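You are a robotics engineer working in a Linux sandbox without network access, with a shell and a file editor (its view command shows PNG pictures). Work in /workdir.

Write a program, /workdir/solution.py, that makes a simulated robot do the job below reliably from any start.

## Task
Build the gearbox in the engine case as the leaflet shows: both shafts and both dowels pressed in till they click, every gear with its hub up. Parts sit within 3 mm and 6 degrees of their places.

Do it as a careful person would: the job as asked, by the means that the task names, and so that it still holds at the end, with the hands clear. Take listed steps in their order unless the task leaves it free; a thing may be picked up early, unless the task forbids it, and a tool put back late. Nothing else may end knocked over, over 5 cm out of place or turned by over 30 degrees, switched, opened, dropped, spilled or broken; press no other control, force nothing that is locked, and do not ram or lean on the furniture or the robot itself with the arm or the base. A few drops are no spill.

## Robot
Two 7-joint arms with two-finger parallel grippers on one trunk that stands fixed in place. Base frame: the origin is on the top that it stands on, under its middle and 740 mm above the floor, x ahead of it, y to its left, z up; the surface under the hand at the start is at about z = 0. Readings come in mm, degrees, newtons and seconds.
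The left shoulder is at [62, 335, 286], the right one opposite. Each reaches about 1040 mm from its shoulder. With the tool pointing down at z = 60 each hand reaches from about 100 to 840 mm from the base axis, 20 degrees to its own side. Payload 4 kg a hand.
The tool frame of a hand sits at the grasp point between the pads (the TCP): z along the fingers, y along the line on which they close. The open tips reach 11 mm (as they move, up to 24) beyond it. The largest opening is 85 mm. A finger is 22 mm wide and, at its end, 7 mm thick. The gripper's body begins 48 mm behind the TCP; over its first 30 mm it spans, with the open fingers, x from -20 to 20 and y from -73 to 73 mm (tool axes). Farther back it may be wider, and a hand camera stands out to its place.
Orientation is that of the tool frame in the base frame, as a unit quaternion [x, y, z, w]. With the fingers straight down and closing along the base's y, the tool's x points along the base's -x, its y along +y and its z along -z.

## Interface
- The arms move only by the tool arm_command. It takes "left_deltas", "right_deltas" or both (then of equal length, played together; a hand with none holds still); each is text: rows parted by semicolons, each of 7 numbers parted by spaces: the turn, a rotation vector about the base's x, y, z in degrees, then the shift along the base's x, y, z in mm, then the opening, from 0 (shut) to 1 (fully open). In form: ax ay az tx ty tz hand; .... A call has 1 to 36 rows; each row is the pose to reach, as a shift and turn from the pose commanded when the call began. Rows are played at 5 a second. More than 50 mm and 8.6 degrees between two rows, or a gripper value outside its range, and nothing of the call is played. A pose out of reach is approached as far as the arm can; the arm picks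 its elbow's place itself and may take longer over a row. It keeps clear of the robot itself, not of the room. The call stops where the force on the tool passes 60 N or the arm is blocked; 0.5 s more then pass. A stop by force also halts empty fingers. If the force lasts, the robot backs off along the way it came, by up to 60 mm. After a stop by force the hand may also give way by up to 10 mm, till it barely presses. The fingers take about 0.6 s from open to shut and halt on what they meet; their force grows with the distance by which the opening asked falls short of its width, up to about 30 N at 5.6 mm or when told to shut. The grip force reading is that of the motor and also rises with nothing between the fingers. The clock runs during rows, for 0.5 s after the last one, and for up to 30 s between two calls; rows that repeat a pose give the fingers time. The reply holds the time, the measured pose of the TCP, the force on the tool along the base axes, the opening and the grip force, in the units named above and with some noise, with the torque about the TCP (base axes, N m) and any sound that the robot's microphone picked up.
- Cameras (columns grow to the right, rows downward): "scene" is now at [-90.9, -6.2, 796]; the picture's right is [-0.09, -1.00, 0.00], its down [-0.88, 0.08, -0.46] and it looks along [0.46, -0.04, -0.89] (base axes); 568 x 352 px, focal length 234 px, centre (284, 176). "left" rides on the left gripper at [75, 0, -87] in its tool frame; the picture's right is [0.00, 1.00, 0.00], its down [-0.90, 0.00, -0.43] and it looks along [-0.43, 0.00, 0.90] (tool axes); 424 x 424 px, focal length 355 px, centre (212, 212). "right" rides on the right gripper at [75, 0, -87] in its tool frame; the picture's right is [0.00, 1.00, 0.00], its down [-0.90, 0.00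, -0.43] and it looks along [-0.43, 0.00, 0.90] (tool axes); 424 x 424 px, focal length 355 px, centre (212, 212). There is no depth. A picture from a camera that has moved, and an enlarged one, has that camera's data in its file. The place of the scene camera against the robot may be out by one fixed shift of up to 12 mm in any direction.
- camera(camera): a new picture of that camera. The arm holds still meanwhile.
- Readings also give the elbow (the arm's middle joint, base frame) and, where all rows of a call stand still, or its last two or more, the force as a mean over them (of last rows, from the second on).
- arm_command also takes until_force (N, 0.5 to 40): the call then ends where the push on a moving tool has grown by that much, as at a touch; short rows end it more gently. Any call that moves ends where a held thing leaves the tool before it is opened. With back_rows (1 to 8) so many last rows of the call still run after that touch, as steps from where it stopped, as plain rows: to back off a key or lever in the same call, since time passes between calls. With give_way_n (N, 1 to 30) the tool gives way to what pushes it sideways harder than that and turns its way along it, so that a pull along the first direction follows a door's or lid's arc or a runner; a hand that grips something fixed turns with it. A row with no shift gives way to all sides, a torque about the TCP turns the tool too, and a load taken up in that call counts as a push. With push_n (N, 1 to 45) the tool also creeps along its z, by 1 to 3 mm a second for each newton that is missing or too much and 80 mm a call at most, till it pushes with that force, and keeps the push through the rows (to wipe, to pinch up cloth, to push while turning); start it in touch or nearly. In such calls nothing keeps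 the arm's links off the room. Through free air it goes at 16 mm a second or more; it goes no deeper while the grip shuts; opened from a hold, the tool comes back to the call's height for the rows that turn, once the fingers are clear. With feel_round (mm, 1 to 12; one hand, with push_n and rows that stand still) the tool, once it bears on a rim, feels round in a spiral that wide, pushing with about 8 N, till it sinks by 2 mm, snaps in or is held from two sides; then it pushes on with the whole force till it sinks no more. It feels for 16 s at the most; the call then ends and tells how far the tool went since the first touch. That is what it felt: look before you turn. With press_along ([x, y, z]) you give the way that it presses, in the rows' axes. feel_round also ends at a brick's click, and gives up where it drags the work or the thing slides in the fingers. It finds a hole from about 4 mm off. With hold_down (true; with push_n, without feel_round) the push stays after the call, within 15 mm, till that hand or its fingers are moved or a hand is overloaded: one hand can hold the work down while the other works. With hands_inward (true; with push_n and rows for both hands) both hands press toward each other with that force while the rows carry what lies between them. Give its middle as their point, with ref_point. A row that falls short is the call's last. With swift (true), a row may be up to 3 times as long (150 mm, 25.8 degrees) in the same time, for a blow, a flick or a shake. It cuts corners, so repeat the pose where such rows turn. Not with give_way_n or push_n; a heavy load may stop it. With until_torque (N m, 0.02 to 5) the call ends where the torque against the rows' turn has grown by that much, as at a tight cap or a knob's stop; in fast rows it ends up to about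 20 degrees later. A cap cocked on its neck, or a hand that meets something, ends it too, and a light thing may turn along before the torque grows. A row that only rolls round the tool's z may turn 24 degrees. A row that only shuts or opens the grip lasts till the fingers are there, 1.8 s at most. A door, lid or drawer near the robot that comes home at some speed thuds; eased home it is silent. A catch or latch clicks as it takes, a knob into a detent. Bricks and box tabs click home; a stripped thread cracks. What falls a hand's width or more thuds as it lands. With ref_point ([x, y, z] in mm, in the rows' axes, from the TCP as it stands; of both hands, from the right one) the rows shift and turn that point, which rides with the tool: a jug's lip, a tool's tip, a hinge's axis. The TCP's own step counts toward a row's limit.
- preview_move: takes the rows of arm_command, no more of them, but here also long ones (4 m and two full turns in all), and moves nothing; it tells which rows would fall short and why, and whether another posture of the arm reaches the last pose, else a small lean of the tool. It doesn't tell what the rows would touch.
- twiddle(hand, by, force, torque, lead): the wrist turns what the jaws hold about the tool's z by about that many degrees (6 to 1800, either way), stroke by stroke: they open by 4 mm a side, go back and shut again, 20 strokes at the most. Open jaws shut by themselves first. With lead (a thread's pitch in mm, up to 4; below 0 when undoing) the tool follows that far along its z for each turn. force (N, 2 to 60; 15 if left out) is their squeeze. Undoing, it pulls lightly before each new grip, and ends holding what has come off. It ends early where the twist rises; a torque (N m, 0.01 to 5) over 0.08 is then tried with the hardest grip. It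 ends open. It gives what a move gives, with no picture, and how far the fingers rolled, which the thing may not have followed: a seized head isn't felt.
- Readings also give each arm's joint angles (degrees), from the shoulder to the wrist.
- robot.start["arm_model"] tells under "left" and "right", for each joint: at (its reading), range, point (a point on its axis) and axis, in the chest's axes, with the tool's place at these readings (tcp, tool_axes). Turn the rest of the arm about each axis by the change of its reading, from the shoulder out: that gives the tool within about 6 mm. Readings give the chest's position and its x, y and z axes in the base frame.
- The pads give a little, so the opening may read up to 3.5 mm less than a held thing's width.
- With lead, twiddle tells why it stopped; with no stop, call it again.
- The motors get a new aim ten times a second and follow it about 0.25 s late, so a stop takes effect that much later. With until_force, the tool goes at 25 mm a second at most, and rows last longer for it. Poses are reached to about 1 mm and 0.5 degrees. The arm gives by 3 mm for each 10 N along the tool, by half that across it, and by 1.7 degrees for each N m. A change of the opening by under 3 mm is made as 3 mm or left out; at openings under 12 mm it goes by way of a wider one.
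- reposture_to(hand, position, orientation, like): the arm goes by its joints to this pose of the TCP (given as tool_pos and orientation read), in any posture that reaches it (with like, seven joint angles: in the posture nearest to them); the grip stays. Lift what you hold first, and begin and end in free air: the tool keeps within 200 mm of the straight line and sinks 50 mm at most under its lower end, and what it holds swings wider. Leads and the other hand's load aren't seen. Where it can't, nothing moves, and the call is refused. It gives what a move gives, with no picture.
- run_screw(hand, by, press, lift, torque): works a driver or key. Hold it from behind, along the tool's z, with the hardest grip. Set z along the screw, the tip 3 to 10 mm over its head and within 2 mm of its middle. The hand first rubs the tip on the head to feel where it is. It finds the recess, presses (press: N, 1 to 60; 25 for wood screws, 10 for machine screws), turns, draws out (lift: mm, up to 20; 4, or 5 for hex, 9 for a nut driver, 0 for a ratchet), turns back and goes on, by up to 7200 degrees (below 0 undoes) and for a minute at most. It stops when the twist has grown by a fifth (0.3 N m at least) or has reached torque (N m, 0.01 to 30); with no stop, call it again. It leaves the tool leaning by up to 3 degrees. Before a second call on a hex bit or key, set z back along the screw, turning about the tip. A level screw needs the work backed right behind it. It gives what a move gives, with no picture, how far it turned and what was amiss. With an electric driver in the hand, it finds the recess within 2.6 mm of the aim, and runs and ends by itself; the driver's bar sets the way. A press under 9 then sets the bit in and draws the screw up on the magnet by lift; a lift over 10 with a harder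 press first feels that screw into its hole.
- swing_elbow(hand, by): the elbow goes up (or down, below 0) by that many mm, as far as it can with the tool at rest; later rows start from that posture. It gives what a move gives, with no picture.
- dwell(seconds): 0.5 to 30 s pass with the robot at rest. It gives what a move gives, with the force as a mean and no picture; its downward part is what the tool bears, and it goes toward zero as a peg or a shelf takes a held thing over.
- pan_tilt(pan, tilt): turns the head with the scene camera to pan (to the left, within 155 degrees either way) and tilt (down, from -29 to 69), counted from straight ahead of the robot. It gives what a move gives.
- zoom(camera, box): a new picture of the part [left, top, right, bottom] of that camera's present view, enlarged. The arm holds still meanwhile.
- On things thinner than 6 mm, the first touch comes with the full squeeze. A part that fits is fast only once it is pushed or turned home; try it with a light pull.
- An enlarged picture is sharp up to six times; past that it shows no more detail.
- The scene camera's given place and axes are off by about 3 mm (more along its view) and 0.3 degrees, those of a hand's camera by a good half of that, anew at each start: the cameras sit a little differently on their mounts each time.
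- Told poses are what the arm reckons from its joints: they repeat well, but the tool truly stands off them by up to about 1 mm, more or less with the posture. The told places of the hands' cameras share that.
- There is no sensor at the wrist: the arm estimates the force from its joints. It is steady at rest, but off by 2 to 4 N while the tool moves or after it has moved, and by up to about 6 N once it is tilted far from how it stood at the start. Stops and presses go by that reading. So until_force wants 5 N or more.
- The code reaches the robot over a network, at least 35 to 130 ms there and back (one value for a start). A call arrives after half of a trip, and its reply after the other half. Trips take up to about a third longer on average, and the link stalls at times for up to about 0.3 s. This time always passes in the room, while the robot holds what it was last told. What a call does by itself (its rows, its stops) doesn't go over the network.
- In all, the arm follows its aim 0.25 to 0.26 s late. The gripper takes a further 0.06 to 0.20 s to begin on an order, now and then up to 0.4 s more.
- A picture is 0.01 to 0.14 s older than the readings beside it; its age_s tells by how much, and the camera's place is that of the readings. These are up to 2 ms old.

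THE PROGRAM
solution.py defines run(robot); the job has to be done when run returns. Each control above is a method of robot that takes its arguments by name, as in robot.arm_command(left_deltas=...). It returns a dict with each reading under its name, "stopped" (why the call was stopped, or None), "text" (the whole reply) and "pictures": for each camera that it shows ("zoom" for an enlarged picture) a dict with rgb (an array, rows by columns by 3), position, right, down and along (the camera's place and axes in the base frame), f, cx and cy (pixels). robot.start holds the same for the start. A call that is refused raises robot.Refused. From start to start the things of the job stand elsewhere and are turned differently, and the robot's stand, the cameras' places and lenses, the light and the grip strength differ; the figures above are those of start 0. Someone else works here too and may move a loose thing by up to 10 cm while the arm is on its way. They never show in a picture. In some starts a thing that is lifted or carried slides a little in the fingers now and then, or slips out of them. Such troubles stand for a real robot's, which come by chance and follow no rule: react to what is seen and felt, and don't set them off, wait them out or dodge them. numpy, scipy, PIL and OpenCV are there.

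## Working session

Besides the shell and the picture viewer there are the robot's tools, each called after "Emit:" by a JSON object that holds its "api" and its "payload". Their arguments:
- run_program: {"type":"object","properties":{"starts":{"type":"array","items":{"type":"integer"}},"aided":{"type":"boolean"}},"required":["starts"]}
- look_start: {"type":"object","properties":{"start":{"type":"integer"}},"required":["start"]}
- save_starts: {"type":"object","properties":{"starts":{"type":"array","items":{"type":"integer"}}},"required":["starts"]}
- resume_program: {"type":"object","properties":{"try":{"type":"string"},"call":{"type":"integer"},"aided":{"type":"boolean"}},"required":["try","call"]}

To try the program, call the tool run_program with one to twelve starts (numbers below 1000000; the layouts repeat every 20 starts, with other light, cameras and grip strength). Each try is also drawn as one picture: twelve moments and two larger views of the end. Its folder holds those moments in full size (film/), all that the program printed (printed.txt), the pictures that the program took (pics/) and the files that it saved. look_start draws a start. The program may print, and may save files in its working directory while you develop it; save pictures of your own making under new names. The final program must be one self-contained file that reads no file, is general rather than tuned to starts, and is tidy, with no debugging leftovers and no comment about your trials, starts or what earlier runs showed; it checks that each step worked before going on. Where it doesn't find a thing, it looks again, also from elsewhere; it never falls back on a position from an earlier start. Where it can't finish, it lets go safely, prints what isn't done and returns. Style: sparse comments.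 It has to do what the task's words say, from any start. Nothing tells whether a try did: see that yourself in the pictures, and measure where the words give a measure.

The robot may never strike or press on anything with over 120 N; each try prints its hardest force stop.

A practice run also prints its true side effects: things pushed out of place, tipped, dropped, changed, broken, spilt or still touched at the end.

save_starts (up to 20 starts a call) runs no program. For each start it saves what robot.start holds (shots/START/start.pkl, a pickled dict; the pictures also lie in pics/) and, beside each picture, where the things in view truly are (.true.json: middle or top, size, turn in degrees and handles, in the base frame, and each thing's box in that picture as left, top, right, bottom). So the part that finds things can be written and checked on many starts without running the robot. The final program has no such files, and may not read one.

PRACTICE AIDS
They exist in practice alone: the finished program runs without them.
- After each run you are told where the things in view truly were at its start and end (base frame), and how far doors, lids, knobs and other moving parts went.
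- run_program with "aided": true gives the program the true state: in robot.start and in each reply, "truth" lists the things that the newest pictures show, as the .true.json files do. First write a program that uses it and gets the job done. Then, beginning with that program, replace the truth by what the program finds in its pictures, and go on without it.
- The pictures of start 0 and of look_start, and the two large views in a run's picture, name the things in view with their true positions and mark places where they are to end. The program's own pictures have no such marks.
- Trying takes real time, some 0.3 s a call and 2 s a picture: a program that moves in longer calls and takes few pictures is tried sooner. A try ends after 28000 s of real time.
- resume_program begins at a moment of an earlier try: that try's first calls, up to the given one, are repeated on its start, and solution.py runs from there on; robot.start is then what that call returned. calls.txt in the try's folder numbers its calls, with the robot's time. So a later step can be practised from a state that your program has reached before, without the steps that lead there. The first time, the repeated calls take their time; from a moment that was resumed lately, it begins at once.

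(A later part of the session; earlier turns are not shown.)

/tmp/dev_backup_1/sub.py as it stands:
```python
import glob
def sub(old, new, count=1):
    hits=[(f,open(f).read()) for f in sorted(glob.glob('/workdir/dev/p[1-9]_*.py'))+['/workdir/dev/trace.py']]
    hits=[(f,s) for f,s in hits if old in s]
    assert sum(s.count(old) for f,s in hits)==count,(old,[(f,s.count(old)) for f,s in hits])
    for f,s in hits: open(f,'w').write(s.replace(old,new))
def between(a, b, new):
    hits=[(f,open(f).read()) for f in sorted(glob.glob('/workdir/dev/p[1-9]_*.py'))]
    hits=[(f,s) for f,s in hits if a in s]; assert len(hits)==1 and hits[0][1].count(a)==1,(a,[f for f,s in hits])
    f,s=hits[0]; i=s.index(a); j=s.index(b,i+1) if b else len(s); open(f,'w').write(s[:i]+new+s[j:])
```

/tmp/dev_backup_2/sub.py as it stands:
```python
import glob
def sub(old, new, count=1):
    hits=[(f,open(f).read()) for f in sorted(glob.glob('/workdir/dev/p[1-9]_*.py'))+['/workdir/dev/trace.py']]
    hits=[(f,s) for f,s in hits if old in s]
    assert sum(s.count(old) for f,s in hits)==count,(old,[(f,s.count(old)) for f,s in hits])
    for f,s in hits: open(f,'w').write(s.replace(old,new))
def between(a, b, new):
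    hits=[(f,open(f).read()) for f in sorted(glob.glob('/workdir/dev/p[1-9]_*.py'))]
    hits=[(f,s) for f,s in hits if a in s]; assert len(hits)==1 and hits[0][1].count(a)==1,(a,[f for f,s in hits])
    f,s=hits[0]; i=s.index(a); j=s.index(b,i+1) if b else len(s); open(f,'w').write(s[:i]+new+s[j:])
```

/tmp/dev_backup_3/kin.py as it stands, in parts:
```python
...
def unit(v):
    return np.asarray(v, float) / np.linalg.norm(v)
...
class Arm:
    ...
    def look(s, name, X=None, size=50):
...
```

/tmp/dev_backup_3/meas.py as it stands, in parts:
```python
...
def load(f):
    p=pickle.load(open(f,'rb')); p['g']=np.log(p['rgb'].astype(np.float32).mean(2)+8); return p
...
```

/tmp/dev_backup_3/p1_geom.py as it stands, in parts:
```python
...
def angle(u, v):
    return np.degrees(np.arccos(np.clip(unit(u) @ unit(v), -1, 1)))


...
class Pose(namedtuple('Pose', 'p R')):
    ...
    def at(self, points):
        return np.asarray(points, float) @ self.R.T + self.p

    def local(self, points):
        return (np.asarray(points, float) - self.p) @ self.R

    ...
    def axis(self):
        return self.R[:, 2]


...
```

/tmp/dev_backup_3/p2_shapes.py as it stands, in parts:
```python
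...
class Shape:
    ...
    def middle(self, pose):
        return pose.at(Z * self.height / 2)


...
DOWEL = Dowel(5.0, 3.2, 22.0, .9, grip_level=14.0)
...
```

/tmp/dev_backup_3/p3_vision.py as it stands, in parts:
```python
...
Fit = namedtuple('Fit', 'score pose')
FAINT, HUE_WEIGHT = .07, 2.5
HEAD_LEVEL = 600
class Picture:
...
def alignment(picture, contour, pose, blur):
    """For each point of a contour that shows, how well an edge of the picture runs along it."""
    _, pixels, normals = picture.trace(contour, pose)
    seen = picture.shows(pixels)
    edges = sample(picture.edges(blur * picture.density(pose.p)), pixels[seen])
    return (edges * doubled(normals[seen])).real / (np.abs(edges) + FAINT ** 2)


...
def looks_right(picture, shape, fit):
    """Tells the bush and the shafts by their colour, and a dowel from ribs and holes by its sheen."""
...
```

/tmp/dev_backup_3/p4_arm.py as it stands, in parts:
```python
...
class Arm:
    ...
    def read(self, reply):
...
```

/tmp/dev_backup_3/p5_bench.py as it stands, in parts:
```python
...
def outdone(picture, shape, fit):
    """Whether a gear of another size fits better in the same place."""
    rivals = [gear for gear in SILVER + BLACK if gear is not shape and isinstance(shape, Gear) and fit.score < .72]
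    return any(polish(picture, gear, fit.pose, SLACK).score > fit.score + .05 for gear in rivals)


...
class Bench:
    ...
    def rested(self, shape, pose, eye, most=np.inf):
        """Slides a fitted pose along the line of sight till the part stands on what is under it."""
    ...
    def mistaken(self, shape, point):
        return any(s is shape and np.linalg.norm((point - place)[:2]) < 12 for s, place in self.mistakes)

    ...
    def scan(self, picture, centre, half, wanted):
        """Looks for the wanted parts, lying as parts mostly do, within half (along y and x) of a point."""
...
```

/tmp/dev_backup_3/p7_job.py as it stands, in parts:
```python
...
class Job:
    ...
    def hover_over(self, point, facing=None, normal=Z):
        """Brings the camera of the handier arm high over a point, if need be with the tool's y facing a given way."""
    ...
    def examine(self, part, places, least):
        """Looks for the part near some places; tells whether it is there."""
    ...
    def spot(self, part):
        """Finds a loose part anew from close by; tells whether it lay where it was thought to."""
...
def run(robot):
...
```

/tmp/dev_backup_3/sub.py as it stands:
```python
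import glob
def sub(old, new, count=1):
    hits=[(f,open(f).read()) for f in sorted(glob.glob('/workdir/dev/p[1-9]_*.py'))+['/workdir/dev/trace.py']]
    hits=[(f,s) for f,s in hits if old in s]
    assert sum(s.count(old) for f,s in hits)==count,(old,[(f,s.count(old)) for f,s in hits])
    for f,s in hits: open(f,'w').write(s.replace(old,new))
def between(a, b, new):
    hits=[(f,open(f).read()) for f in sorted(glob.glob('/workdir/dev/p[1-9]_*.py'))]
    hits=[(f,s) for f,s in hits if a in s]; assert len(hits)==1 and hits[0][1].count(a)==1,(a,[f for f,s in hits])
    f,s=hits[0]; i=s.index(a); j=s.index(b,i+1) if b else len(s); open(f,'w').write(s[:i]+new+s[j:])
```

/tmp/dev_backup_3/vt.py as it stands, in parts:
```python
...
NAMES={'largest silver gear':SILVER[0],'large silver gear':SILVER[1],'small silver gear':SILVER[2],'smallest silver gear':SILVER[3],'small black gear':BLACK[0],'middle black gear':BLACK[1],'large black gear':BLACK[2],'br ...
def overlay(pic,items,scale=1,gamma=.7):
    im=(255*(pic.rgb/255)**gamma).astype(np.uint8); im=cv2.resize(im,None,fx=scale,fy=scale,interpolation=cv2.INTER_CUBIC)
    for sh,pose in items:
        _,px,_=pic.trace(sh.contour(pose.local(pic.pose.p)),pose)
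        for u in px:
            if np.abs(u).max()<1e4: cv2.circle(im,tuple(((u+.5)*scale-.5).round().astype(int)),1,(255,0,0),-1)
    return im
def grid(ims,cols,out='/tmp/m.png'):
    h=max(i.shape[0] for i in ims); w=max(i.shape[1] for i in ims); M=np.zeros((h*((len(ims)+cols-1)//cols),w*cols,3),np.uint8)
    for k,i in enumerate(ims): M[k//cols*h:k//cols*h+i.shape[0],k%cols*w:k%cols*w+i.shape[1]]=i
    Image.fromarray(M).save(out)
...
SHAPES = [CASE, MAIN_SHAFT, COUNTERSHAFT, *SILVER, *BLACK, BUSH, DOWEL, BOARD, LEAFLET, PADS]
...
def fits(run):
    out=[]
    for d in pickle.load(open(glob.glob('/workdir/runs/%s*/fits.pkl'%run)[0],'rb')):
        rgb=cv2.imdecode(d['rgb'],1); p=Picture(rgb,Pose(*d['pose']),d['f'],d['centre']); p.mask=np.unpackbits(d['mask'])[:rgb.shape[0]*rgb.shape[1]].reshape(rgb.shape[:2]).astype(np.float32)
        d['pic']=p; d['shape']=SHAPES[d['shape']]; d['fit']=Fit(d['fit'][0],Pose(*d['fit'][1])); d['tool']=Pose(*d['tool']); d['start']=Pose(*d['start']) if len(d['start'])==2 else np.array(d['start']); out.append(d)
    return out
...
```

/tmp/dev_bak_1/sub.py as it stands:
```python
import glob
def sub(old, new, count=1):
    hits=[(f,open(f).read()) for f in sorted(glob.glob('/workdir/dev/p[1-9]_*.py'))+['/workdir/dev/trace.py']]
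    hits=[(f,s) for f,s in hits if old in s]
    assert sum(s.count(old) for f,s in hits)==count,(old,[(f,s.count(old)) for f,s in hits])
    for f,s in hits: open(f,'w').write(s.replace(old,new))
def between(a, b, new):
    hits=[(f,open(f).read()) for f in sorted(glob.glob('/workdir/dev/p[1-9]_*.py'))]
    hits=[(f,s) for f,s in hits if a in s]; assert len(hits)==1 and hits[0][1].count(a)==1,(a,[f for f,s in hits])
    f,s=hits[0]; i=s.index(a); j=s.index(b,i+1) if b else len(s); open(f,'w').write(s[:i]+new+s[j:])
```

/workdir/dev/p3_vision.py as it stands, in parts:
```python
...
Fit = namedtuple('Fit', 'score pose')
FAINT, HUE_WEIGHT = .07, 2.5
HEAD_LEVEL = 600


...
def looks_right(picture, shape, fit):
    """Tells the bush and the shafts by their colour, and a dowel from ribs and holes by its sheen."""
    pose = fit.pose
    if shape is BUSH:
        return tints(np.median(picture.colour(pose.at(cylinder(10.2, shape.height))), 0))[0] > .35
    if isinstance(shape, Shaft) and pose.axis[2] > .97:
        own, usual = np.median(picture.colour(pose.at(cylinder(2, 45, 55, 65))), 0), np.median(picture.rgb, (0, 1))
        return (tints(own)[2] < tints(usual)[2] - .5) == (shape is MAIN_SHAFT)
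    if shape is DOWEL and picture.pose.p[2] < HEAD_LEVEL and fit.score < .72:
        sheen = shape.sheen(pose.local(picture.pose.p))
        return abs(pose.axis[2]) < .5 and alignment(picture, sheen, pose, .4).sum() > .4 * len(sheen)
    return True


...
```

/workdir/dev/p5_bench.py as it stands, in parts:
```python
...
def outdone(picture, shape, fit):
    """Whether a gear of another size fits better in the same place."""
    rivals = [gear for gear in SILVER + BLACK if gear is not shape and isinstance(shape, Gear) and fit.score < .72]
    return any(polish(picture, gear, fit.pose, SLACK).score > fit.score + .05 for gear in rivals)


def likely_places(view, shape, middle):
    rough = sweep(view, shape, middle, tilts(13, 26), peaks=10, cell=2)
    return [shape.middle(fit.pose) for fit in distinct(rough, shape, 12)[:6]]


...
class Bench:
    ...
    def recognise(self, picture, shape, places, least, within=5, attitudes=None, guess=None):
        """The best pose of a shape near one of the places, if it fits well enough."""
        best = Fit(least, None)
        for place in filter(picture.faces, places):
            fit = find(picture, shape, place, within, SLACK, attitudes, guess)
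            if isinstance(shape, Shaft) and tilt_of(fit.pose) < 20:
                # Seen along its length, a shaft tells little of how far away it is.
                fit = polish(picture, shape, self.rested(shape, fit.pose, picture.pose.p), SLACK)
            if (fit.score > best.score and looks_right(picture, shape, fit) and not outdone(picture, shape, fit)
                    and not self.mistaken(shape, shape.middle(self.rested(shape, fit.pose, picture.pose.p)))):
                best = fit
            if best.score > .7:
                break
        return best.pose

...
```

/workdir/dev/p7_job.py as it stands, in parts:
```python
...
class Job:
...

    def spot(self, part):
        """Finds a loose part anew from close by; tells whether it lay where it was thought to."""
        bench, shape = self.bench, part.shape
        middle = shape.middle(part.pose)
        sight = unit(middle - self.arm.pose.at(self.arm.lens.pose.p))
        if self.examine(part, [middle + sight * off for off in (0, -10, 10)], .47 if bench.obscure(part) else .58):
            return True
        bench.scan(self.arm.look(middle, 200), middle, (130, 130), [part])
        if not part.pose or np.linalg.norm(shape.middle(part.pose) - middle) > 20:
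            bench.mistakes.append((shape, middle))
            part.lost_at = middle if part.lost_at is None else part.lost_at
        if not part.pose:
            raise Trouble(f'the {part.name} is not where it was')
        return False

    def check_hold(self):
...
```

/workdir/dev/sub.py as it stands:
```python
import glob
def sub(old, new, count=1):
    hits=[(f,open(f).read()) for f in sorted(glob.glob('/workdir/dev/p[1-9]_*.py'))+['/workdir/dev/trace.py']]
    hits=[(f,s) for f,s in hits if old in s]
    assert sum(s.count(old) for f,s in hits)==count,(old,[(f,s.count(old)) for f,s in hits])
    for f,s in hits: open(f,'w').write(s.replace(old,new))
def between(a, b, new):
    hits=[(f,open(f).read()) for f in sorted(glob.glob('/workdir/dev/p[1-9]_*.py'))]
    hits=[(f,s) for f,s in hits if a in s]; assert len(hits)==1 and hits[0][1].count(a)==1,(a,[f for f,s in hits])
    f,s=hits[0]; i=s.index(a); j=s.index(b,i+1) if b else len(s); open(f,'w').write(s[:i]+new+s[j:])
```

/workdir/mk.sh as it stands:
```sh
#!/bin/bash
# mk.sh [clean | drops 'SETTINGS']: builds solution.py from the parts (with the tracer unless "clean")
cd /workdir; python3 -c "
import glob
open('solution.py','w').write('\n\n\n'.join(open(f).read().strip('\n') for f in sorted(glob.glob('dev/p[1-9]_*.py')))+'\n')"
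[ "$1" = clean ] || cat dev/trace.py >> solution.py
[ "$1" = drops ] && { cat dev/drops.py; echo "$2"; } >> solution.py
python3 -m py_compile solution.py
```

```bash
cd /workdir && python3 - <<'E'
exec(open('dev/vt.py').read())
ims=[]
for d in fits('055_start225'):
    if d['fn']=='find' and d['n'] in (143,164,171,193,247,255,284,314) and d['fit'].score>.49 and not any(n==d['n'] for n,_ in ims):
        im=overlay(d['pic'],[(d['shape'],d['fit'].pose)]); cv2.putText(im,'%d %.2f'%(d['n'],d['fit'].score),(5,20),0,.7,(255,255,0),2); ims.append((d['n'],im))
grid([i for _,i in ims],4)
E
sed -n 1,282p dev/p2_shapes.py | grep -n "class Gear" -A48
```

```text
78:class Gear(Shape):
79-    height, face, hub_width, module = 16.0, 10.0, 24.8, 1.75
80-    grip_level = 1.0
81-
82-    def __init__(self, teeth):
83-        pitch = teeth * self.module / 2
84-        self.radius, self.width = pitch + 1.75, 2 * pitch - .6
85-        self.spins = np.arange(10) * 36 / teeth
86-        flank = [(-2.1, .33), (.05, .25), (1.75, .10)]
87-        tooth = strokes([(pitch + r) * heading(s * w * 360 / teeth) for s in (-1, 1) for r, w in flank[::-s]], 1.3)
88-        self.teeth = np.vstack([(tooth.reshape(-1, 3) @ turn(Z, k * 360 / teeth).T).reshape(-1, 6)
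89-                                for k in range(teeth)])
90-        self.band = ring(pitch, 0, count=144)
91-        self.band[:, 3:] = unit(self.band[:, :3])
92-        crests = (np.arange(teeth)[:, None] + [-.1, .1]).ravel() * 360 / teeth
93-        self.ridges = uprights(self.radius * heading(crests), np.linspace(1.5, 8.5, 6))
94-        self.flutes = uprights(pitch * heading(np.arange(0, 360, 5)), np.linspace(2, 8, 4))
95-        self.hub = np.vstack([ring(9.05, self.height, count=72), ring(12, self.height, count=4 * teeth)])
96-        self.bore = ring(8.9, 0, count=120)
97-        self.hull = np.vstack([cylinder(pitch, 0, self.face), cylinder(12.4, self.height), cylinder(6, 0, count=4)])
98-
99-    def pieces(self):
100-        return [cylinder(self.radius, 0, self.face), cylinder(self.hub_width / 2, 0, self.height)]
101-
102-    def outline(self, rim, side, eye):
103-        def in_front(rows, least):
104-            return rows[unit(rows[:, :2]) @ unit(eye[:2]) > least]
105-
106-        def passing(rows, level):
107-            """How far from the axis the lines of sight to the rows cross a level."""
108-            share = (level - rows[:, 2:3]) / (eye[2] - rows[:, 2:3] + 1e-6)
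109-            return np.hypot(*(rows[:, :2] + (eye[:2] - rows[:, :2]) * share.clip(0, 1)).T)
110-
111-        top = rim + [0, 0, self.face, 0, 0, 0]
112-        openness = abs(unit(eye - Z * self.face / 2)[2])
113-        hub = np.vstack([self.hub, sides(12.4, self.face, self.height, eye, .25)]) if openness < .7 else self.hub
114-        if eye[2] < 0:
115-            face, far = np.vstack([rim, self.bore, hub[passing(hub, self.face) > self.radius]]), top
116-        else:
117-            face, far = np.vstack([top[passing(top, self.height) > 12.6], hub]), rim
118-        if openness > .7:
119-            return face
120-        return np.vstack([face, in_front(far, .2), in_front(side, .15)])
121-
122-    def contour(self, eye):
123-        return self.outline(self.teeth, self.ridges, eye)
124-
125-    def sketch(self, eye):
126-        return self.outline(self.band, self.flutes, eye)
```

View /tmp/m.png

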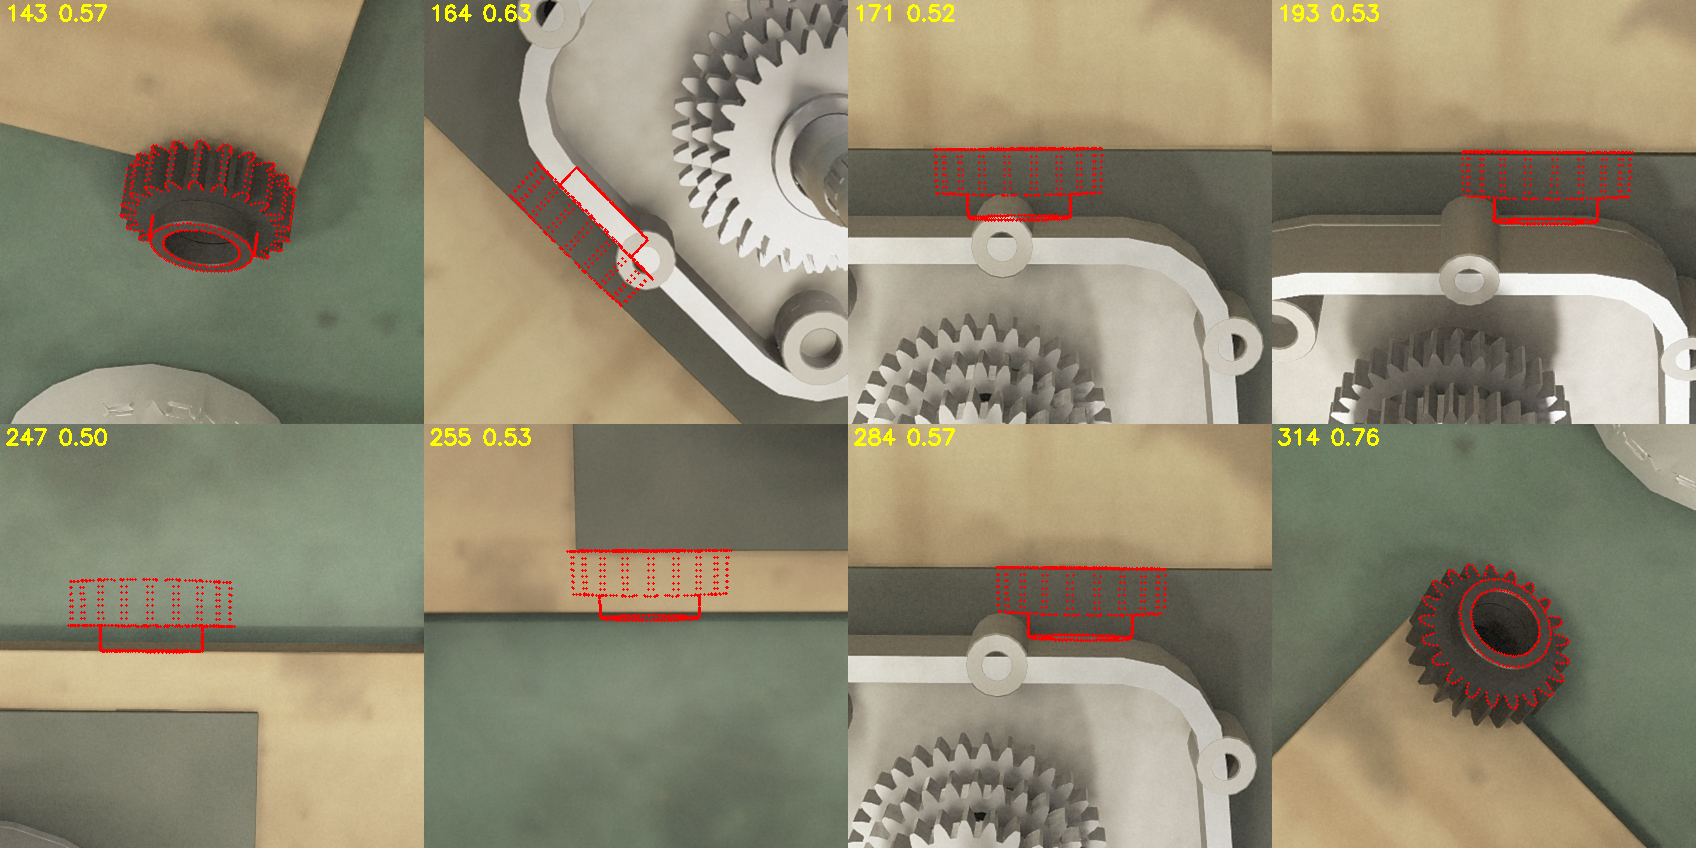

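```bash
cd /workdir && cat > /tmp/ridge.py <<'E'
exec(open('/workdir/dev/vt.py').read())
import os
from multiprocessing import Pool
def one(run):
    out=[]
    try: D=pickle.load(open(run+'/fits.pkl','rb'))
    except Exception: return out
    for d in D:
        sh=SHAPES[d['shape']]
        if not isinstance(sh,Gear) or d['fn']!='find' or d['fit'][0]<.45: continue
        pose=Pose(*d['fit'][1]); eye=pose.local(Pose(*d['pose']).p); op=abs(unit(eye-Z*5)[2])
        if op>.6: continue
        rgb=cv2.imdecode(d['rgb'],1); p=Picture(rgb,Pose(*d['pose']),d['f'],d['centre']); p.mask=np.unpackbits(d['mask'])[:rgb.shape[0]*rgb.shape[1]].reshape(rgb.shape[:2]).astype(np.float32)
        rows=sh.ridges[unit(sh.ridges[:,:2])@unit(eye[:2])>.15]
        a=alignment(p,rows,pose,.3)
        name=[k for k,v in NAMES.items() if v is sh][0]
        ts=[np.linalg.norm(sh.middle(pose)-t['centre']) for t in d['truth'] if t['name']==name]
        out.append((run.split('/')[-1],d['n'],name,round(d['fit'][0],2),round(op,2),round(float(a.mean()),2) if len(a) else None,round(len(a)/len(rows),2),ts and round(min(ts)),p.pose.p[2]>600))
    return out
runs=[r for r in sorted(glob.glob('/workdir/runs/0[2-5]*')) if os.path.exists(r+'/fits.pkl')]
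with Pool(6) as P:
    rows=[x for o in P.map(one,runs) for x in o]
for r in sorted(rows,key=lambda r:r[5] or 0): print(*r)
E
python3 /tmp/ridge.py | cut -c1-120
```

```text
055_start225 193 middle black gear 0.53 0.02 -0.09 1.0 [] False
055_start225 255 middle black gear 0.53 0.02 -0.09 1.0 [] False
055_start225 277 middle black gear 0.56 0.01 -0.09 1.0 [] False
055_start225 164 middle black gear 0.61 0.02 -0.08 1.0 [] False
055_start225 164 middle black gear 0.54 0.01 -0.08 1.0 [] False
055_start225 164 middle black gear 0.63 0.03 -0.07 1.0 [] False
055_start225 277 middle black gear 0.59 0.02 -0.07 1.0 [] False
035_start120 103 small black gear 0.45 0.03 -0.06 1.0 44 False
038_start140 103 small black gear 0.46 0.03 -0.06 1.0 55 False
055_start225 277 middle black gear 0.61 0.03 -0.06 1.0 [] False
032_start109 182 middle black gear 0.48 0.02 -0.05 1.0 94 False
035_start120 103 small black gear 0.46 0.03 -0.05 1.0 46 False
055_start225 171 middle black gear 0.52 0.02 -0.05 1.0 [] False
032_start109 182 middle black gear 0.49 0.02 -0.04 1.0 91 False
032_start102 299 large silver gear 0.5 0.02 -0.03 1.0 434 False
032_start102 299 large silver gear 0.5 0.02 -0.03 1.0 434 False
032_start102 299 large silver gear 0.49 0.02 -0.03 1.0 436 False
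032_start102 331 large silver gear 0.47 0.02 -0.03 1.0 439 False
032_start109 177 middle black gear 0.5 0.02 -0.03 1.0 647 False
032_start109 177 middle black gear 0.49 0.02 -0.03 1.0 635 False
032_start109 182 middle black gear 0.49 0.02 -0.03 1.0 92 False
055_start225 247 middle black gear 0.49 0.02 -0.03 1.0 [] False
055_start225 284 middle black gear 0.57 0.02 -0.03 1.0 [] False
055_start225 305 middle black gear 0.46 0.02 -0.03 1.0 [] False
032_start102 331 large silver gear 0.46 0.01 -0.02 1.0 458 False
032_start109 177 middle black gear 0.49 0.02 -0.02 1.0 636 False
055_start225 193 middle black gear 0.46 0.02 -0.02 1.0 [] False
055_start225 310 middle black gear 0.5 0.02 -0.02 1.0 [] False
055_start225 310 middle black gear 0.51 0.02 -0.02 1.0 [] False
055_start225 247 middle black gear 0.5 0.02 -0.01 1.0 [] False
055_start225 247 middle black gear 0.5 0.02 -0.01 1.0 [] False
055_start225 310 middle black gear 0.5 0.02 -0.01 1.0 [] False
025_start55 213 small black gear 0.49 0.02 0.47 1.0 24 False
025_start55 213 small black gear 0.54 0.02 0.56 1.0 10 False
035_start125 141 middle black gear 0.57 0.49 0.56 1.0 1 False
035_start125 141 middle black gear 0.58 0.49 0.57 1.0 2 False
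035_start125 141 middle black gear 0.59 0.5 0.59 1.0 4 False
032_start105 144 middle black gear 0.61 0.48 0.62 1.0 1 False
026_start65 144 middle black gear 0.61 0.46 0.64 1.0 1 False
023_start45 168 middle black gear 0.73 0.46 0.65 1.0 2 False
026_start65 144 middle black gear 0.62 0.46 0.65 1.0 2 False
032_start105 144 middle black gear 0.64 0.49 0.65 1.0 2 False
026_start65 144 middle black gear 0.63 0.47 0.66 1.0 4 False
032_start105 144 middle black gear 0.66 0.49 0.66 1.0 4 False
039_start145 143 middle black gear 0.64 0.47 0.66 1.0 3 False
039_start145 143 middle black gear 0.64 0.47 0.66 1.0 3 False
039_start145 143 middle black gear 0.65 0.47 0.66 1.0 4 False
025_start47 212 middle black gear 0.64 0.18 0.67 1.0 10 False
055_start225 143 middle black gear 0.57 0.46 0.67 1.0 [] False
055_start225 143 middle black gear 0.57 0.46 0.67 1.0 [] False
055_start225 143 middle black gear 0.57 0.46 0.67 1.0 [] False
020_start5 143 middle black gear 0.74 0.47 0.68 1.0 3 False
025_start50 223 small black gear 0.73 0.03 0.69 1.0 6 False
025_start50 246 small black gear 0.79 0.02 0.69 1.0 12 False
025_start50 267 small black gear 0.84 0.02 0.69 1.0 14 False
025_start52 349 large black gear 0.61 0.59 0.69 1.0 4 False
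025_start52 349 large black gear 0.62 0.6 0.7 1.0 4 False
039_start152 108 small black gear 0.66 0.41 0.7 1.0 3 False
039_start152 108 small black gear 0.66 0.41 0.7 1.0 3 False
039_start152 108 small black gear 0.66 0.41 0.7 1.0 3 False
025_start52 349 large black gear 0.62 0.59 0.71 1.0 1 False
023_start45 110 large silver gear 0.73 0.47 0.73 1.0 1 False
025_start52 175 small black gear 0.64 0.39 0.73 1.0 4 False
025_start55 210 small black gear 0.63 0.01 0.73 1.0 12 False
025_start50 206 small black gear 0.78 0.02 0.74 1.0 6 False
025_start55 210 small black gear 0.65 0.1 0.74 1.0 8 False
025_start55 210 small black gear 0.66 0.1 0.75 1.0 5 False
039_start147 239 large black gear 0.54 0.18 0.75 1.0 5 False
021_start12 111 small black gear 0.66 0.41 0.76 1.0 2 False
038_start132 111 small black gear 0.68 0.41 0.76 1.0 2 False
038_start132 111 small black gear 0.68 0.41 0.76 1.0 2 False
038_start132 111 small black gear 0.68 0.41 0.76 1.0 2 False
025_start47 212 middle black gear 0.79 0.21 0.77 1.0 2 False
025_start50 203 small black gear 0.72 0.04 0.77 1.0 7 False
025_start52 175 small black gear 0.7 0.42 0.77 1.0 5 False
034_start112 109 small black gear 0.67 0.41 0.79 1.0 3 False
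034_start112 109 small black gear 0.66 0.41 0.79 1.0 3 False
039_start147 239 large black gear 0.63 0.19 0.79 1.0 3 False
025_start47 212 middle black gear 0.79 0.22 0.8 1.0 6 False
025_start52 175 small black gear 0.7 0.41 0.8 1.0 3 False
034_start112 109 small black gear 0.67 0.41 0.8 1.0 4 False
039_start147 239 large black gear 0.62 0.19 0.8 1.0 1 False
025_start55 213 small black gear 0.74 0.02 0.85 1.0 3 False
```

```bash
cd /workdir && python3 - <<'E'
exec(open('dev/sub.py').read())
sub('''    def outline(self, rim, side, eye):
        def in_front(rows, least):
            return rows[unit(rows[:, :2]) @ unit(eye[:2]) > least]

        def passing''','''    def openness(self, eye):
        """1 where the eye is over a face, 0 where it sees the gear edge-on."""
        return abs(unit(eye - Z * self.face / 2)[2])

    def outline(self, rim, side, eye):
        def passing''')
sub('''        openness = abs(unit(eye - Z * self.face / 2)[2])
''','''        openness = self.openness(eye)
''')
sub("in_front(far, .2), in_front(side, .15)])","in_front(far, eye, .2), in_front(side, eye, .15)])")
sub('''    """Tells the bush and the shafts by their colour, and a dowel from ribs and holes by its sheen."""
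    pose = fit.pose
''','''    """Tells the bush and the shafts by their colour, and from mere edges a dowel by its sheen, a gear by its teeth."""
    pose, close = fit.pose, picture.pose.p[2] < HEAD_LEVEL
    eye = pose.local(picture.pose.p)
''')
sub('''    if shape is DOWEL and picture.pose.p[2] < HEAD_LEVEL and fit.score < .72:
        sheen = shape.sheen(pose.local(picture.pose.p))
        return abs(pose.axis[2]) < .5 and alignment(picture, sheen, pose, .4).sum() > .4 * len(sheen)
''','''    if shape is DOWEL and close and fit.score < CLEAR:
        sheen = shape.sheen(eye)
        return abs(pose.axis[2]) < .5 and alignment(picture, sheen, pose, .4).sum() > .4 * len(sheen)
    if isinstance(shape, Gear) and close and shape.openness(eye) < .4:
        ridges = alignment(picture, in_front(shape.ridges, eye, .15), pose, .3)
        return ridges.sum() > .25 * len(ridges)
''')
sub('''FAINT, HUE_WEIGHT = .07, 2.5
''','''FAINT, HUE_WEIGHT = .07, 2.5
PASSABLE, CLEAR = .47, .72
''')
sub("isinstance(shape, Gear) and fit.score < .72]","isinstance(shape, Gear) and fit.score < CLEAR]")
sub('''        best = Fit(least, None)
        for place in filter(picture.faces, places):''','''        best = Fit(0, None)
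        for place in filter(picture.faces, places):''')
sub('''            if (fit.score > best.score and looks_right(picture, shape, fit) and not outdone(picture, shape, fit)
                    and not self.mistaken(shape, shape.middle(self.rested(shape, fit.pose, picture.pose.p)))):
                best = fit
''','''            needed = PASSABLE if guess and confirms(shape, fit.pose, guess) else least
            if picture.pose.p[2] > HEAD_LEVEL or fit.score < CLEAR:
                if self.mistaken(shape, shape.middle(self.rested(shape, fit.pose, picture.pose.p))):
                    continue
            if (fit.score > max(best.score, min(needed, least)) and looks_right(picture, shape, fit)
                    and not outdone(picture, shape, fit)):
                best = fit
''')
sub('''def likely_places(''','''def confirms(shape, pose, earlier):
    return angle(pose.axis, earlier.axis) < 6 and np.linalg.norm(shape.middle(pose) - shape.middle(earlier)) < 8


def likely_places(''')
between('''    def spot(self, part):''','''        if not part.pose or np.linalg.norm(shape.middle(part.pose) - middle) > 20:''','''    def spot(self, part):
        """Finds a loose part anew from close by; tells whether it lay where it was thought to."""
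        bench, shape, expected, obscure = self.bench, part.shape, part.pose, self.bench.obscure(part)
        middle = shape.middle(expected)
        for from_behind in (False, True):
            if from_behind:
                self.hover_over(middle, -self.arm.aim.R[:, 1], expected.axis if isinstance(shape, Gear) else Z)
            sight = unit(middle - self.arm.pose.at(self.arm.lens.pose.p))
            part.pose = expected
            if self.examine(part, [middle + sight * off for off in (0, -10, 10)], PASSABLE if obscure else .58):
                return True
            bench.scan(self.arm.look(middle, 200), middle, (130, 130), [part])
            if part.pose or obscure:
                break
''')
E
grep -n "in_front\|^def \|^class " dev/p2_shapes.py; sed -n 1,76p dev/p2_shapes.py; grep -n "\.72" dev/p*.py
```

```text
6:def ring(radius, z, centre=(0, 0), count=48, facing=None, least=0):
13:def strokes(corners, spacing):
22:def uprights(feet, levels):
26:def sides(radius, low, high, eye, spacing=1.0):
33:def cylinder(radius, *levels, centre=(0, 0), count=24):
37:def block(x, y, z, spacing=1e4):
45:def tilts(step, most, least=0):
50:def lying(step, span):
54:class Shape:
78:class Gear(Shape):
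121:        return np.vstack([face, in_front(far, eye, .2), in_front(side, eye, .15)])
137:class Tube(Shape):
166:class Dowel(Tube):
179:class Shaft(Shape):
220:class Outline(Shape):


# ---------------------------------------------------------------- shapes
# A contour is an array of rows: a point on an edge, then the direction of that edge.

def ring(radius, z, centre=(0, 0), count=48, facing=None, least=0):
    out = heading(np.arange(count) * 360 / count)
    if facing is not None:
        out = out[out @ facing > least]
    return np.hstack([out * radius + [*centre, z], np.cross(Z, out)])


def strokes(corners, spacing):
    rows = []
    for a, b in zip(corners[:-1], corners[1:]):
        a, b = np.array(a, float), np.array(b, float)
        count = int(np.linalg.norm(b - a) / spacing) + 1
        rows += [np.r_[a + (b - a) * (k + .5) / count, unit(b - a)] for k in range(count)]
    return np.array(rows)


def uprights(feet, levels):
    return np.array([[*foot[:2], z, *Z] for foot in feet for z in levels]).reshape(-1, 6)


def sides(radius, low, high, eye, spacing=1.0):
    """The two lines along which a cylinder round the z axis stands out when seen from the eye."""
    away = np.degrees(np.arccos(min(radius / max(np.hypot(*eye[:2]), 1e-6), 1)))
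    feet = radius * heading(bearing(eye) + np.array([-away, away]))
    return uprights(feet, np.arange(low + spacing / 2, high, spacing))


def cylinder(radius, *levels, centre=(0, 0), count=24):
    return np.vstack([ring(radius, z, centre, count)[:, :3] for z in levels])


def block(x, y, z, spacing=1e4):
    """Points on the faces of a box; by default just its corners."""
    grid = np.stack(np.meshgrid(*(np.linspace(a, b, int((b - a) / spacing) + 2) for a, b in (x, y, z))), -1)
    face = np.ones(grid.shape[:3], bool)
    face[1:-1, 1:-1, 1:-1] = False
    return grid[face]


def tilts(step, most, least=0):
    rings = [(t, round(360 * np.sin(np.radians(t)) / step)) for t in np.arange(least, most + 1, step)]
    return [turn(heading(d), t) for t, count in rings for d in np.linspace(0, 360, max(count, 1), endpoint=False)]


def lying(step, span):
    return [turn(Z, a) @ turn(Y, 90) for a in range(0, span, step)]


class Shape:
    """Lengths are in mm. A part's origin is the middle of its foot and its z axis runs up through it."""
    spins = (0,)
    two_way = False
    least_seen = .6
    level_bias = 1.05

    def sketch(self, eye):
        return self.contour(eye)

    def trust(self, eye):
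        return 1.0

    def pieces(self):
        return [self.hull]

    def waists(self):
        """Where along its axis a lying part can be pinched, and how wide it is there."""
        return [(self.height / 2, self.width)]

    def middle(self, pose):
        return pose.at(Z * self.height / 2)

dev/p3_vision.py:6:PASSABLE, CLEAR = .47, .72
dev/p7_job.py:152:        if fit.score < .72:
```

```bash
cd /workdir && python3 - <<'E'
exec(open('dev/sub.py').read())
sub('''def cylinder(radius, *levels''','''def in_front(rows, eye, least):
    return rows[unit(rows[:, :2]) @ unit(eye[:2]) > least]


def cylinder(radius, *levels''')
sub('''            needed = PASSABLE if guess and confirms(shape, fit.pose, guess) else least
            if picture.pose.p[2] > HEAD_LEVEL or fit.score < CLEAR:
                if self.mistaken(shape, shape.middle(self.rested(shape, fit.pose, picture.pose.p))):
                    continue
            if (fit.score > max(best.score, min(needed, least)) and looks_right(picture, shape, fit)
                    and not outdone(picture, shape, fit)):
                best = fit
''','''            needed = PASSABLE if guess and confirms(shape, fit.pose, guess) else least
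            if self.mistaken(shape, shape.middle(self.rested(shape, fit.pose, picture.pose.p))):
                needed = CLEAR if picture.pose.p[2] < HEAD_LEVEL else np.inf
            better = fit.score > max(best.score, needed)
            if better and looks_right(picture, shape, fit) and not outdone(picture, shape, fit):
                best = fit
''')
sub("if fit.score < .72:\n            elsewhere","if fit.score < CLEAR:\n            elsewhere")
E
grep -n "guess=" dev/p*.py; grep -n "self.glance\|self.examine" dev/p*.py; awk 'length>120{print FILENAME": "FNR}' dev/p*.py; ./mk.sh; cat dev/drops.py
```

```text
dev/p3_vision.py:256:def find(picture, shape, middle, within, slack, attitudes=None, guess=None):
dev/p5_bench.py:183:    def recognise(self, picture, shape, places, least, within=5, attitudes=None, guess=None):
dev/p7_job.py:167:        return picture, bench.recognise(picture, shape, places, least, within, guess=part.pose)
dev/p7_job.py:142:            if len(places) == 1 or not self.examine(part, places, .5):
dev/p7_job.py:171:        picture, part.pose = self.glance(part, places, least)
dev/p7_job.py:187:            second, other = self.glance(part, [middle], .4)
dev/p7_job.py:200:            if self.examine(part, [middle + sight * off for off in (0, -10, 10)], PASSABLE if obscure else .58):

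# ======================= deliberate drops (development only) =======================
MAX_TROUBLES = 25
_put, _dropped = Job.put, set()
def _dropping(self, part, *a):
    global _RNG
    if '_RNG' not in globals(): _RNG = np.random.default_rng(int(abs(self.arms[0].lens.pose.p.sum()) * 1e4) + SEED)
    chance = DROP_CHANCE[type(part.shape).__name__ if part.shape is not DOWEL else 'Dowel']
    first = part.name not in _dropped
    if first and not (part.shape is DOWEL and _RNG.random() < .3): _dropped.add(part.name)
    if first and _RNG.random() < chance:
        arm, b = self.arm, self.bench; space = self.space()
        for _ in range(60):
            p = b.case.at([_RNG.uniform(-125, 85), _RNG.uniform(-60, 55), 0]) if _RNG.random() < IN_CASE else b.board.at([_RNG.uniform(-330, 330), _RNG.uniform(-140, 140), 0])
            pitch = _RNG.choice([0, 0, 15, -15]) if _RNG.random() > FLIP else _RNG.choice([60, -60])
            R = tool_axes(_RNG.uniform(0, 360), pitch)
            pose = self.over(Pose(p - R @ part.shape.middle(arm.hold), R), _RNG.uniform(70, 150))
            if space.posture(pose) is not None and space.roomy(pose, 12): break
        else: return _put(self, part, *a)
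        self.travel(pose); arm.grip(arm.width + 15); arm.play([arm.aim] * 3)
        part.pose, part.lost_at = None, np.r_[pose.p[:2], 16]
        _log('DROPPED', part.name, b.case.local(pose.p), 'TROUBLE the %s slipped out' % part.name); _S['troubles'].append('%d:drop %s' % (_S['n'], part.name[:14]))
        raise Slipped('dropped')
    return _put(self, part, *a)
Job.put = _dropping
```

```bash
cd /workdir && python3 - <<'E'
exec(open('dev/sub.py').read())
sub("needed = PASSABLE if guess and confirms(shape, fit.pose, guess) else least","needed = min(least, PASSABLE) if guess and confirms(shape, fit.pose, guess) else least")
E
./mk.sh
```

```text
(no output)
```

Emit:
{"api": "run_program", "payload": {"starts": [225,165,185,205], "aided": true}}

```text
start 225: the program ran to its end; ended at 578 s after 326 calls; force stops 0; side effects: none; picture: runs/056_start225/film.png
truly, at the start (base frame, mm): largest silver gear middle [144.0, 133.0, 14.0], turned -160.0 degrees; small black gear middle [306.0, -141.0, 20.0], turned -180.0 degrees; large silver gear middle [394.0, 325.0, 20.0], turned 13.0 degrees; middle black gear middle [162.0, -321.0, 16.0], turned 68.0 degrees; small silver gear middle [390.0, -100.0, 20.0], turned -51.0 degrees; large black gear middle [150.0, -91.0, 14.0], turned 67.0 degrees; smallest silver gear middle [159.0, 214.0, 15.0], turned 48.0 degrees; bronze bush middle [243.0, -380.0, 6.0], turned -27.0 degrees; black main shaft middle [390.0, -180.0, 71.0], turned -90.0 degrees; silver countershaft middle [390.0, -240.0, 71.0], turned -90.0 degrees; hollow dowel middle [373.0, 134.0, 18.0], turned 75.0 degrees; gearbox leaflet middle [558.0, 21.0, 133.0], turned -94.0 degrees; gearbox parts board middle [300.0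, 10.0, 15.0], turned -90.0 degrees; left engine case middle [271.0, 10.0, 27.0], turned -90.0 degrees
truly, at the end (base frame, mm): largest silver gear middle [276.0, -53.0, 44.0], turned 125.0 degrees; large silver gear middle [275.0, -53.0, 60.0], turned -92.0 degrees; small silver gear middle [275.0, -53.0, 76.0], turned -66.0 degrees; large black gear middle [275.0, -12.0, 92.0], turned 170.0 degrees; smallest silver gear middle [275.0, -53.0, 92.0], turned -44.0 degrees; black main shaft middle [275.0, -12.0, 75.0], turned -30.0 degrees; hollow dowel middle [241.0, 97.0, 41.0], turned 18.0 degrees; hollow dowel middle [318.0, -86.0, 41.0], turned -166.0 degrees; orange shop t-shirt middle [357.0, 583.0, 44.0], its own corners (two of the hem, then the upper outer ends) [[349.0, 677.0, 3.0], [376.0, 573.0, 2.0], [229.0, 664.0, 12.0], [417.0, 652.0, 1.0]], the middle of its top edge [326.0, 473.0, 5.0], 12% lying open
fitted 12, 326 calls, sim 578 s, real 278 s []

start 165: the program ran to its end; ended at 600 s after 345 calls; force stops 0; side effects: none; picture: runs/056_start165/film.png
truly, at the start (base frame, mm): largest silver gear middle [144.0, 133.0, 14.0], turned -160.0 degrees; small black gear middle [306.0, -141.0, 20.0], turned -180.0 degrees; large silver gear middle [394.0, 325.0, 20.0], turned 13.0 degrees; middle black gear middle [162.0, -321.0, 16.0], turned 68.0 degrees; small silver gear middle [390.0, -100.0, 20.0], turned -51.0 degrees; large black gear middle [150.0, -91.0, 14.0], turned 67.0 degrees; smallest silver gear middle [159.0, 214.0, 15.0], turned 48.0 degrees; bronze bush middle [243.0, -380.0, 6.0], turned -27.0 degrees; black main shaft middle [390.0, -180.0, 71.0], turned -90.0 degrees; silver countershaft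 middle [390.0, -240.0, 71.0], turned -90.0 degrees; hollow dowel middle [373.0, 134.0, 18.0], turned 75.0 degrees; gearbox leaflet middle [558.0, 21.0, 133.0], turned -94.0 degrees; gearbox parts board middle [300.0, 10.0, 15.0], turned -90.0 degrees; left engine case middle [271.0, 10.0, 27.0], turned -90.0 degrees
truly, at the end (base frame, mm): largest silver gear middle [275.0, -53.0, 44.0], turned 163.0 degrees; large silver gear middle [275.0, -53.0, 60.0], turned -26.0 degrees; small silver gear middle [275.0, -53.0, 76.0], turned -51.0 degrees; large black gear middle [275.0, -12.0, 92.0], turned -174.0 degrees; smallest silver gear middle [275.0, -53.0, 92.0], turned -26.0 degrees; black main shaft middle [275.0, -12.0, 75.0], turned -60.0 degrees; hollow dowel middle [318.0, -86.0, 41.0], turned -17.0 degrees; orange shop t-shirt middle [357.0, 583.0, 44.0], its own corners (two of the hem, then the upper outer ends) [[349.0, 677.0, 3.0], [376.0, 573.0, 2.0], [229.0, 664.0, 12.0], [417.0, 652.0, 1.0]], the middle of its top edge [326.0, 473.0, 5.0], 12% lying open
fitted 12, 345 calls, sim 600 s, real 293 s ['148:middle black gear slipped out']

start 185: the program ran to its end; ended at 581 s after 334 calls; force stops 0; side effects: none; picture: runs/056_start185/film.png
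truly, at the start (base frame, mm): largest silver gear middle [144.0, 133.0, 14.0], turned -160.0 degrees; small black gear middle [306.0, -141.0, 20.0], turned -180.0 degrees; large silver gear middle [394.0, 325.0, 20.0], turned 13.0 degrees; middle black gear middle [162.0, -321.0, 16.0], turned 68.0 degrees; small silver gear middle [390.0, -100.0, 20.0], turned -51.0 degrees; large black gear middle [150.0, -91.0, 14.0], turned 67.0 degrees; smallest silver gear middle [159.0, 214.0, 15.0], turned 48.0 degrees; bronze bush middle [243.0, -380.0, 6.0], turned -27.0 degrees; black main shaft middle [390.0, -180.0, 71.0], turned -90.0 degrees; silver countershaft middle [390.0, -240.0, 71.0], turned -90.0 degrees; hollow dowel middle [373.0, 134.0, 18.0], turned 75.0 degrees; gearbox leaflet middle [558.0, 21.0, 133.0], turned -94.0 degrees; gearbox parts board middle [300.0, 10.0, 15.0], turned -90.0 degrees; left engine case middle [271.0, 10.0, 27.0], turned -90.0 degrees
truly, at the end (base frame, mm): largest silver gear middle [275.0, -53.0, 44.0], turned 158.0 degrees; large silver gear middle [276.0, -53.0, 60.0], turned -91.0 degrees; small silver gear middle [275.0, -53.0, 76.0], turned -65.0 degrees; large black gear middle [275.0, -12.0, 92.0], turned 107.0 degrees; smallest silver gear middle [275.0, -53.0, 92.0], turned -30.0 degrees; black main shaft middle [275.0, -12.0, 75.0], turned -30.0 degrees; hollow dowel middle [318.0, -86.0, 41.0], turned 7.0 degrees; orange shop t-shirt middle [357.0, 583.0, 44.0], its own corners (two of the hem, then the upper outer ends) [[349.0, 677.0, 3.0], [376.0, 573.0, 2.0], [229.0, 664.0, 12.0], [417.0, 652.0, 1.0]], the middle of its top edge [326.0, 473.0, 5.0], 12% lying open
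fitted 12, 334 calls, sim 581 s, real 289 s []

start 205: the program ran to its end; ended at 595 s after 339 calls; force stops 0; side effects: none; picture: runs/056_start205/film.png
truly, at the start (base frame, mm): largest silver gear middle [144.0, 133.0, 14.0], turned -160.0 degrees; small black gear middle [306.0, -141.0, 20.0], turned -180.0 degrees; large silver gear middle [394.0, 325.0, 20.0], turned 13.0 degrees; middle black gear middle [162.0, -321.0, 16.0], turned 68.0 degrees; small silver gear middle [390.0, -100.0, 20.0], turned -51.0 degrees; large black gear middle [150.0, -91.0, 14.0], turned 67.0 degrees; smallest silver gear middle [159.0, 214.0, 15.0], turned 48.0 degrees; bronze bush middle [243.0, -380.0, 6.0], turned -27.0 degrees; black main shaft middle [390.0, -180.0, 71.0], turned -90.0 degrees; silver countershaft middle [390.0, -240.0, 71.0], turned -90.0 degrees; hollow dowel middle [373.0, 134.0, 18.0], turned 75.0 degrees; gearbox leaflet middle [558.0, 21.0, 133.0], turned -94.0 degrees; gearbox parts board middle [300.0, 10.0, 15.0], turned -90.0 degrees; left engine case middle [271.0, 10.0, 27.0], turned -90.0 degrees
truly, at the end (base frame, mm): largest silver gear middle [275.0, -53.0, 44.0], turned 122.0 degrees; large silver gear middle [275.0, -53.0, 60.0], turned 14.0 degrees; small silver gear middle [275.0, -53.0, 76.0], turned -65.0 degrees; large black gear middle [275.0, -12.0, 92.0], turned 170.0 degrees; smallest silver gear middle [275.0, -53.0, 92.0], turned -45.0 degrees; black main shaft middle [275.0, -12.0, 75.0], turned -60.0 degrees; hollow dowel middle [318.0, -86.0, 41.0], turned -20.0 degrees; orange shop t-shirt middle [358.0, 583.0, 44.0], its own corners (two of the hem, then the upper outer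 ends) [[350.0, 677.0, 3.0], [376.0, 573.0, 2.0], [229.0, 664.0, 12.0], [417.0, 652.0, 1.0]], the middle of its top edge [326.0, 473.0, 5.0], 12% lying open
fitted 12, 339 calls, sim 595 s, real 290 s ['95:large silver gear slipped out']
```

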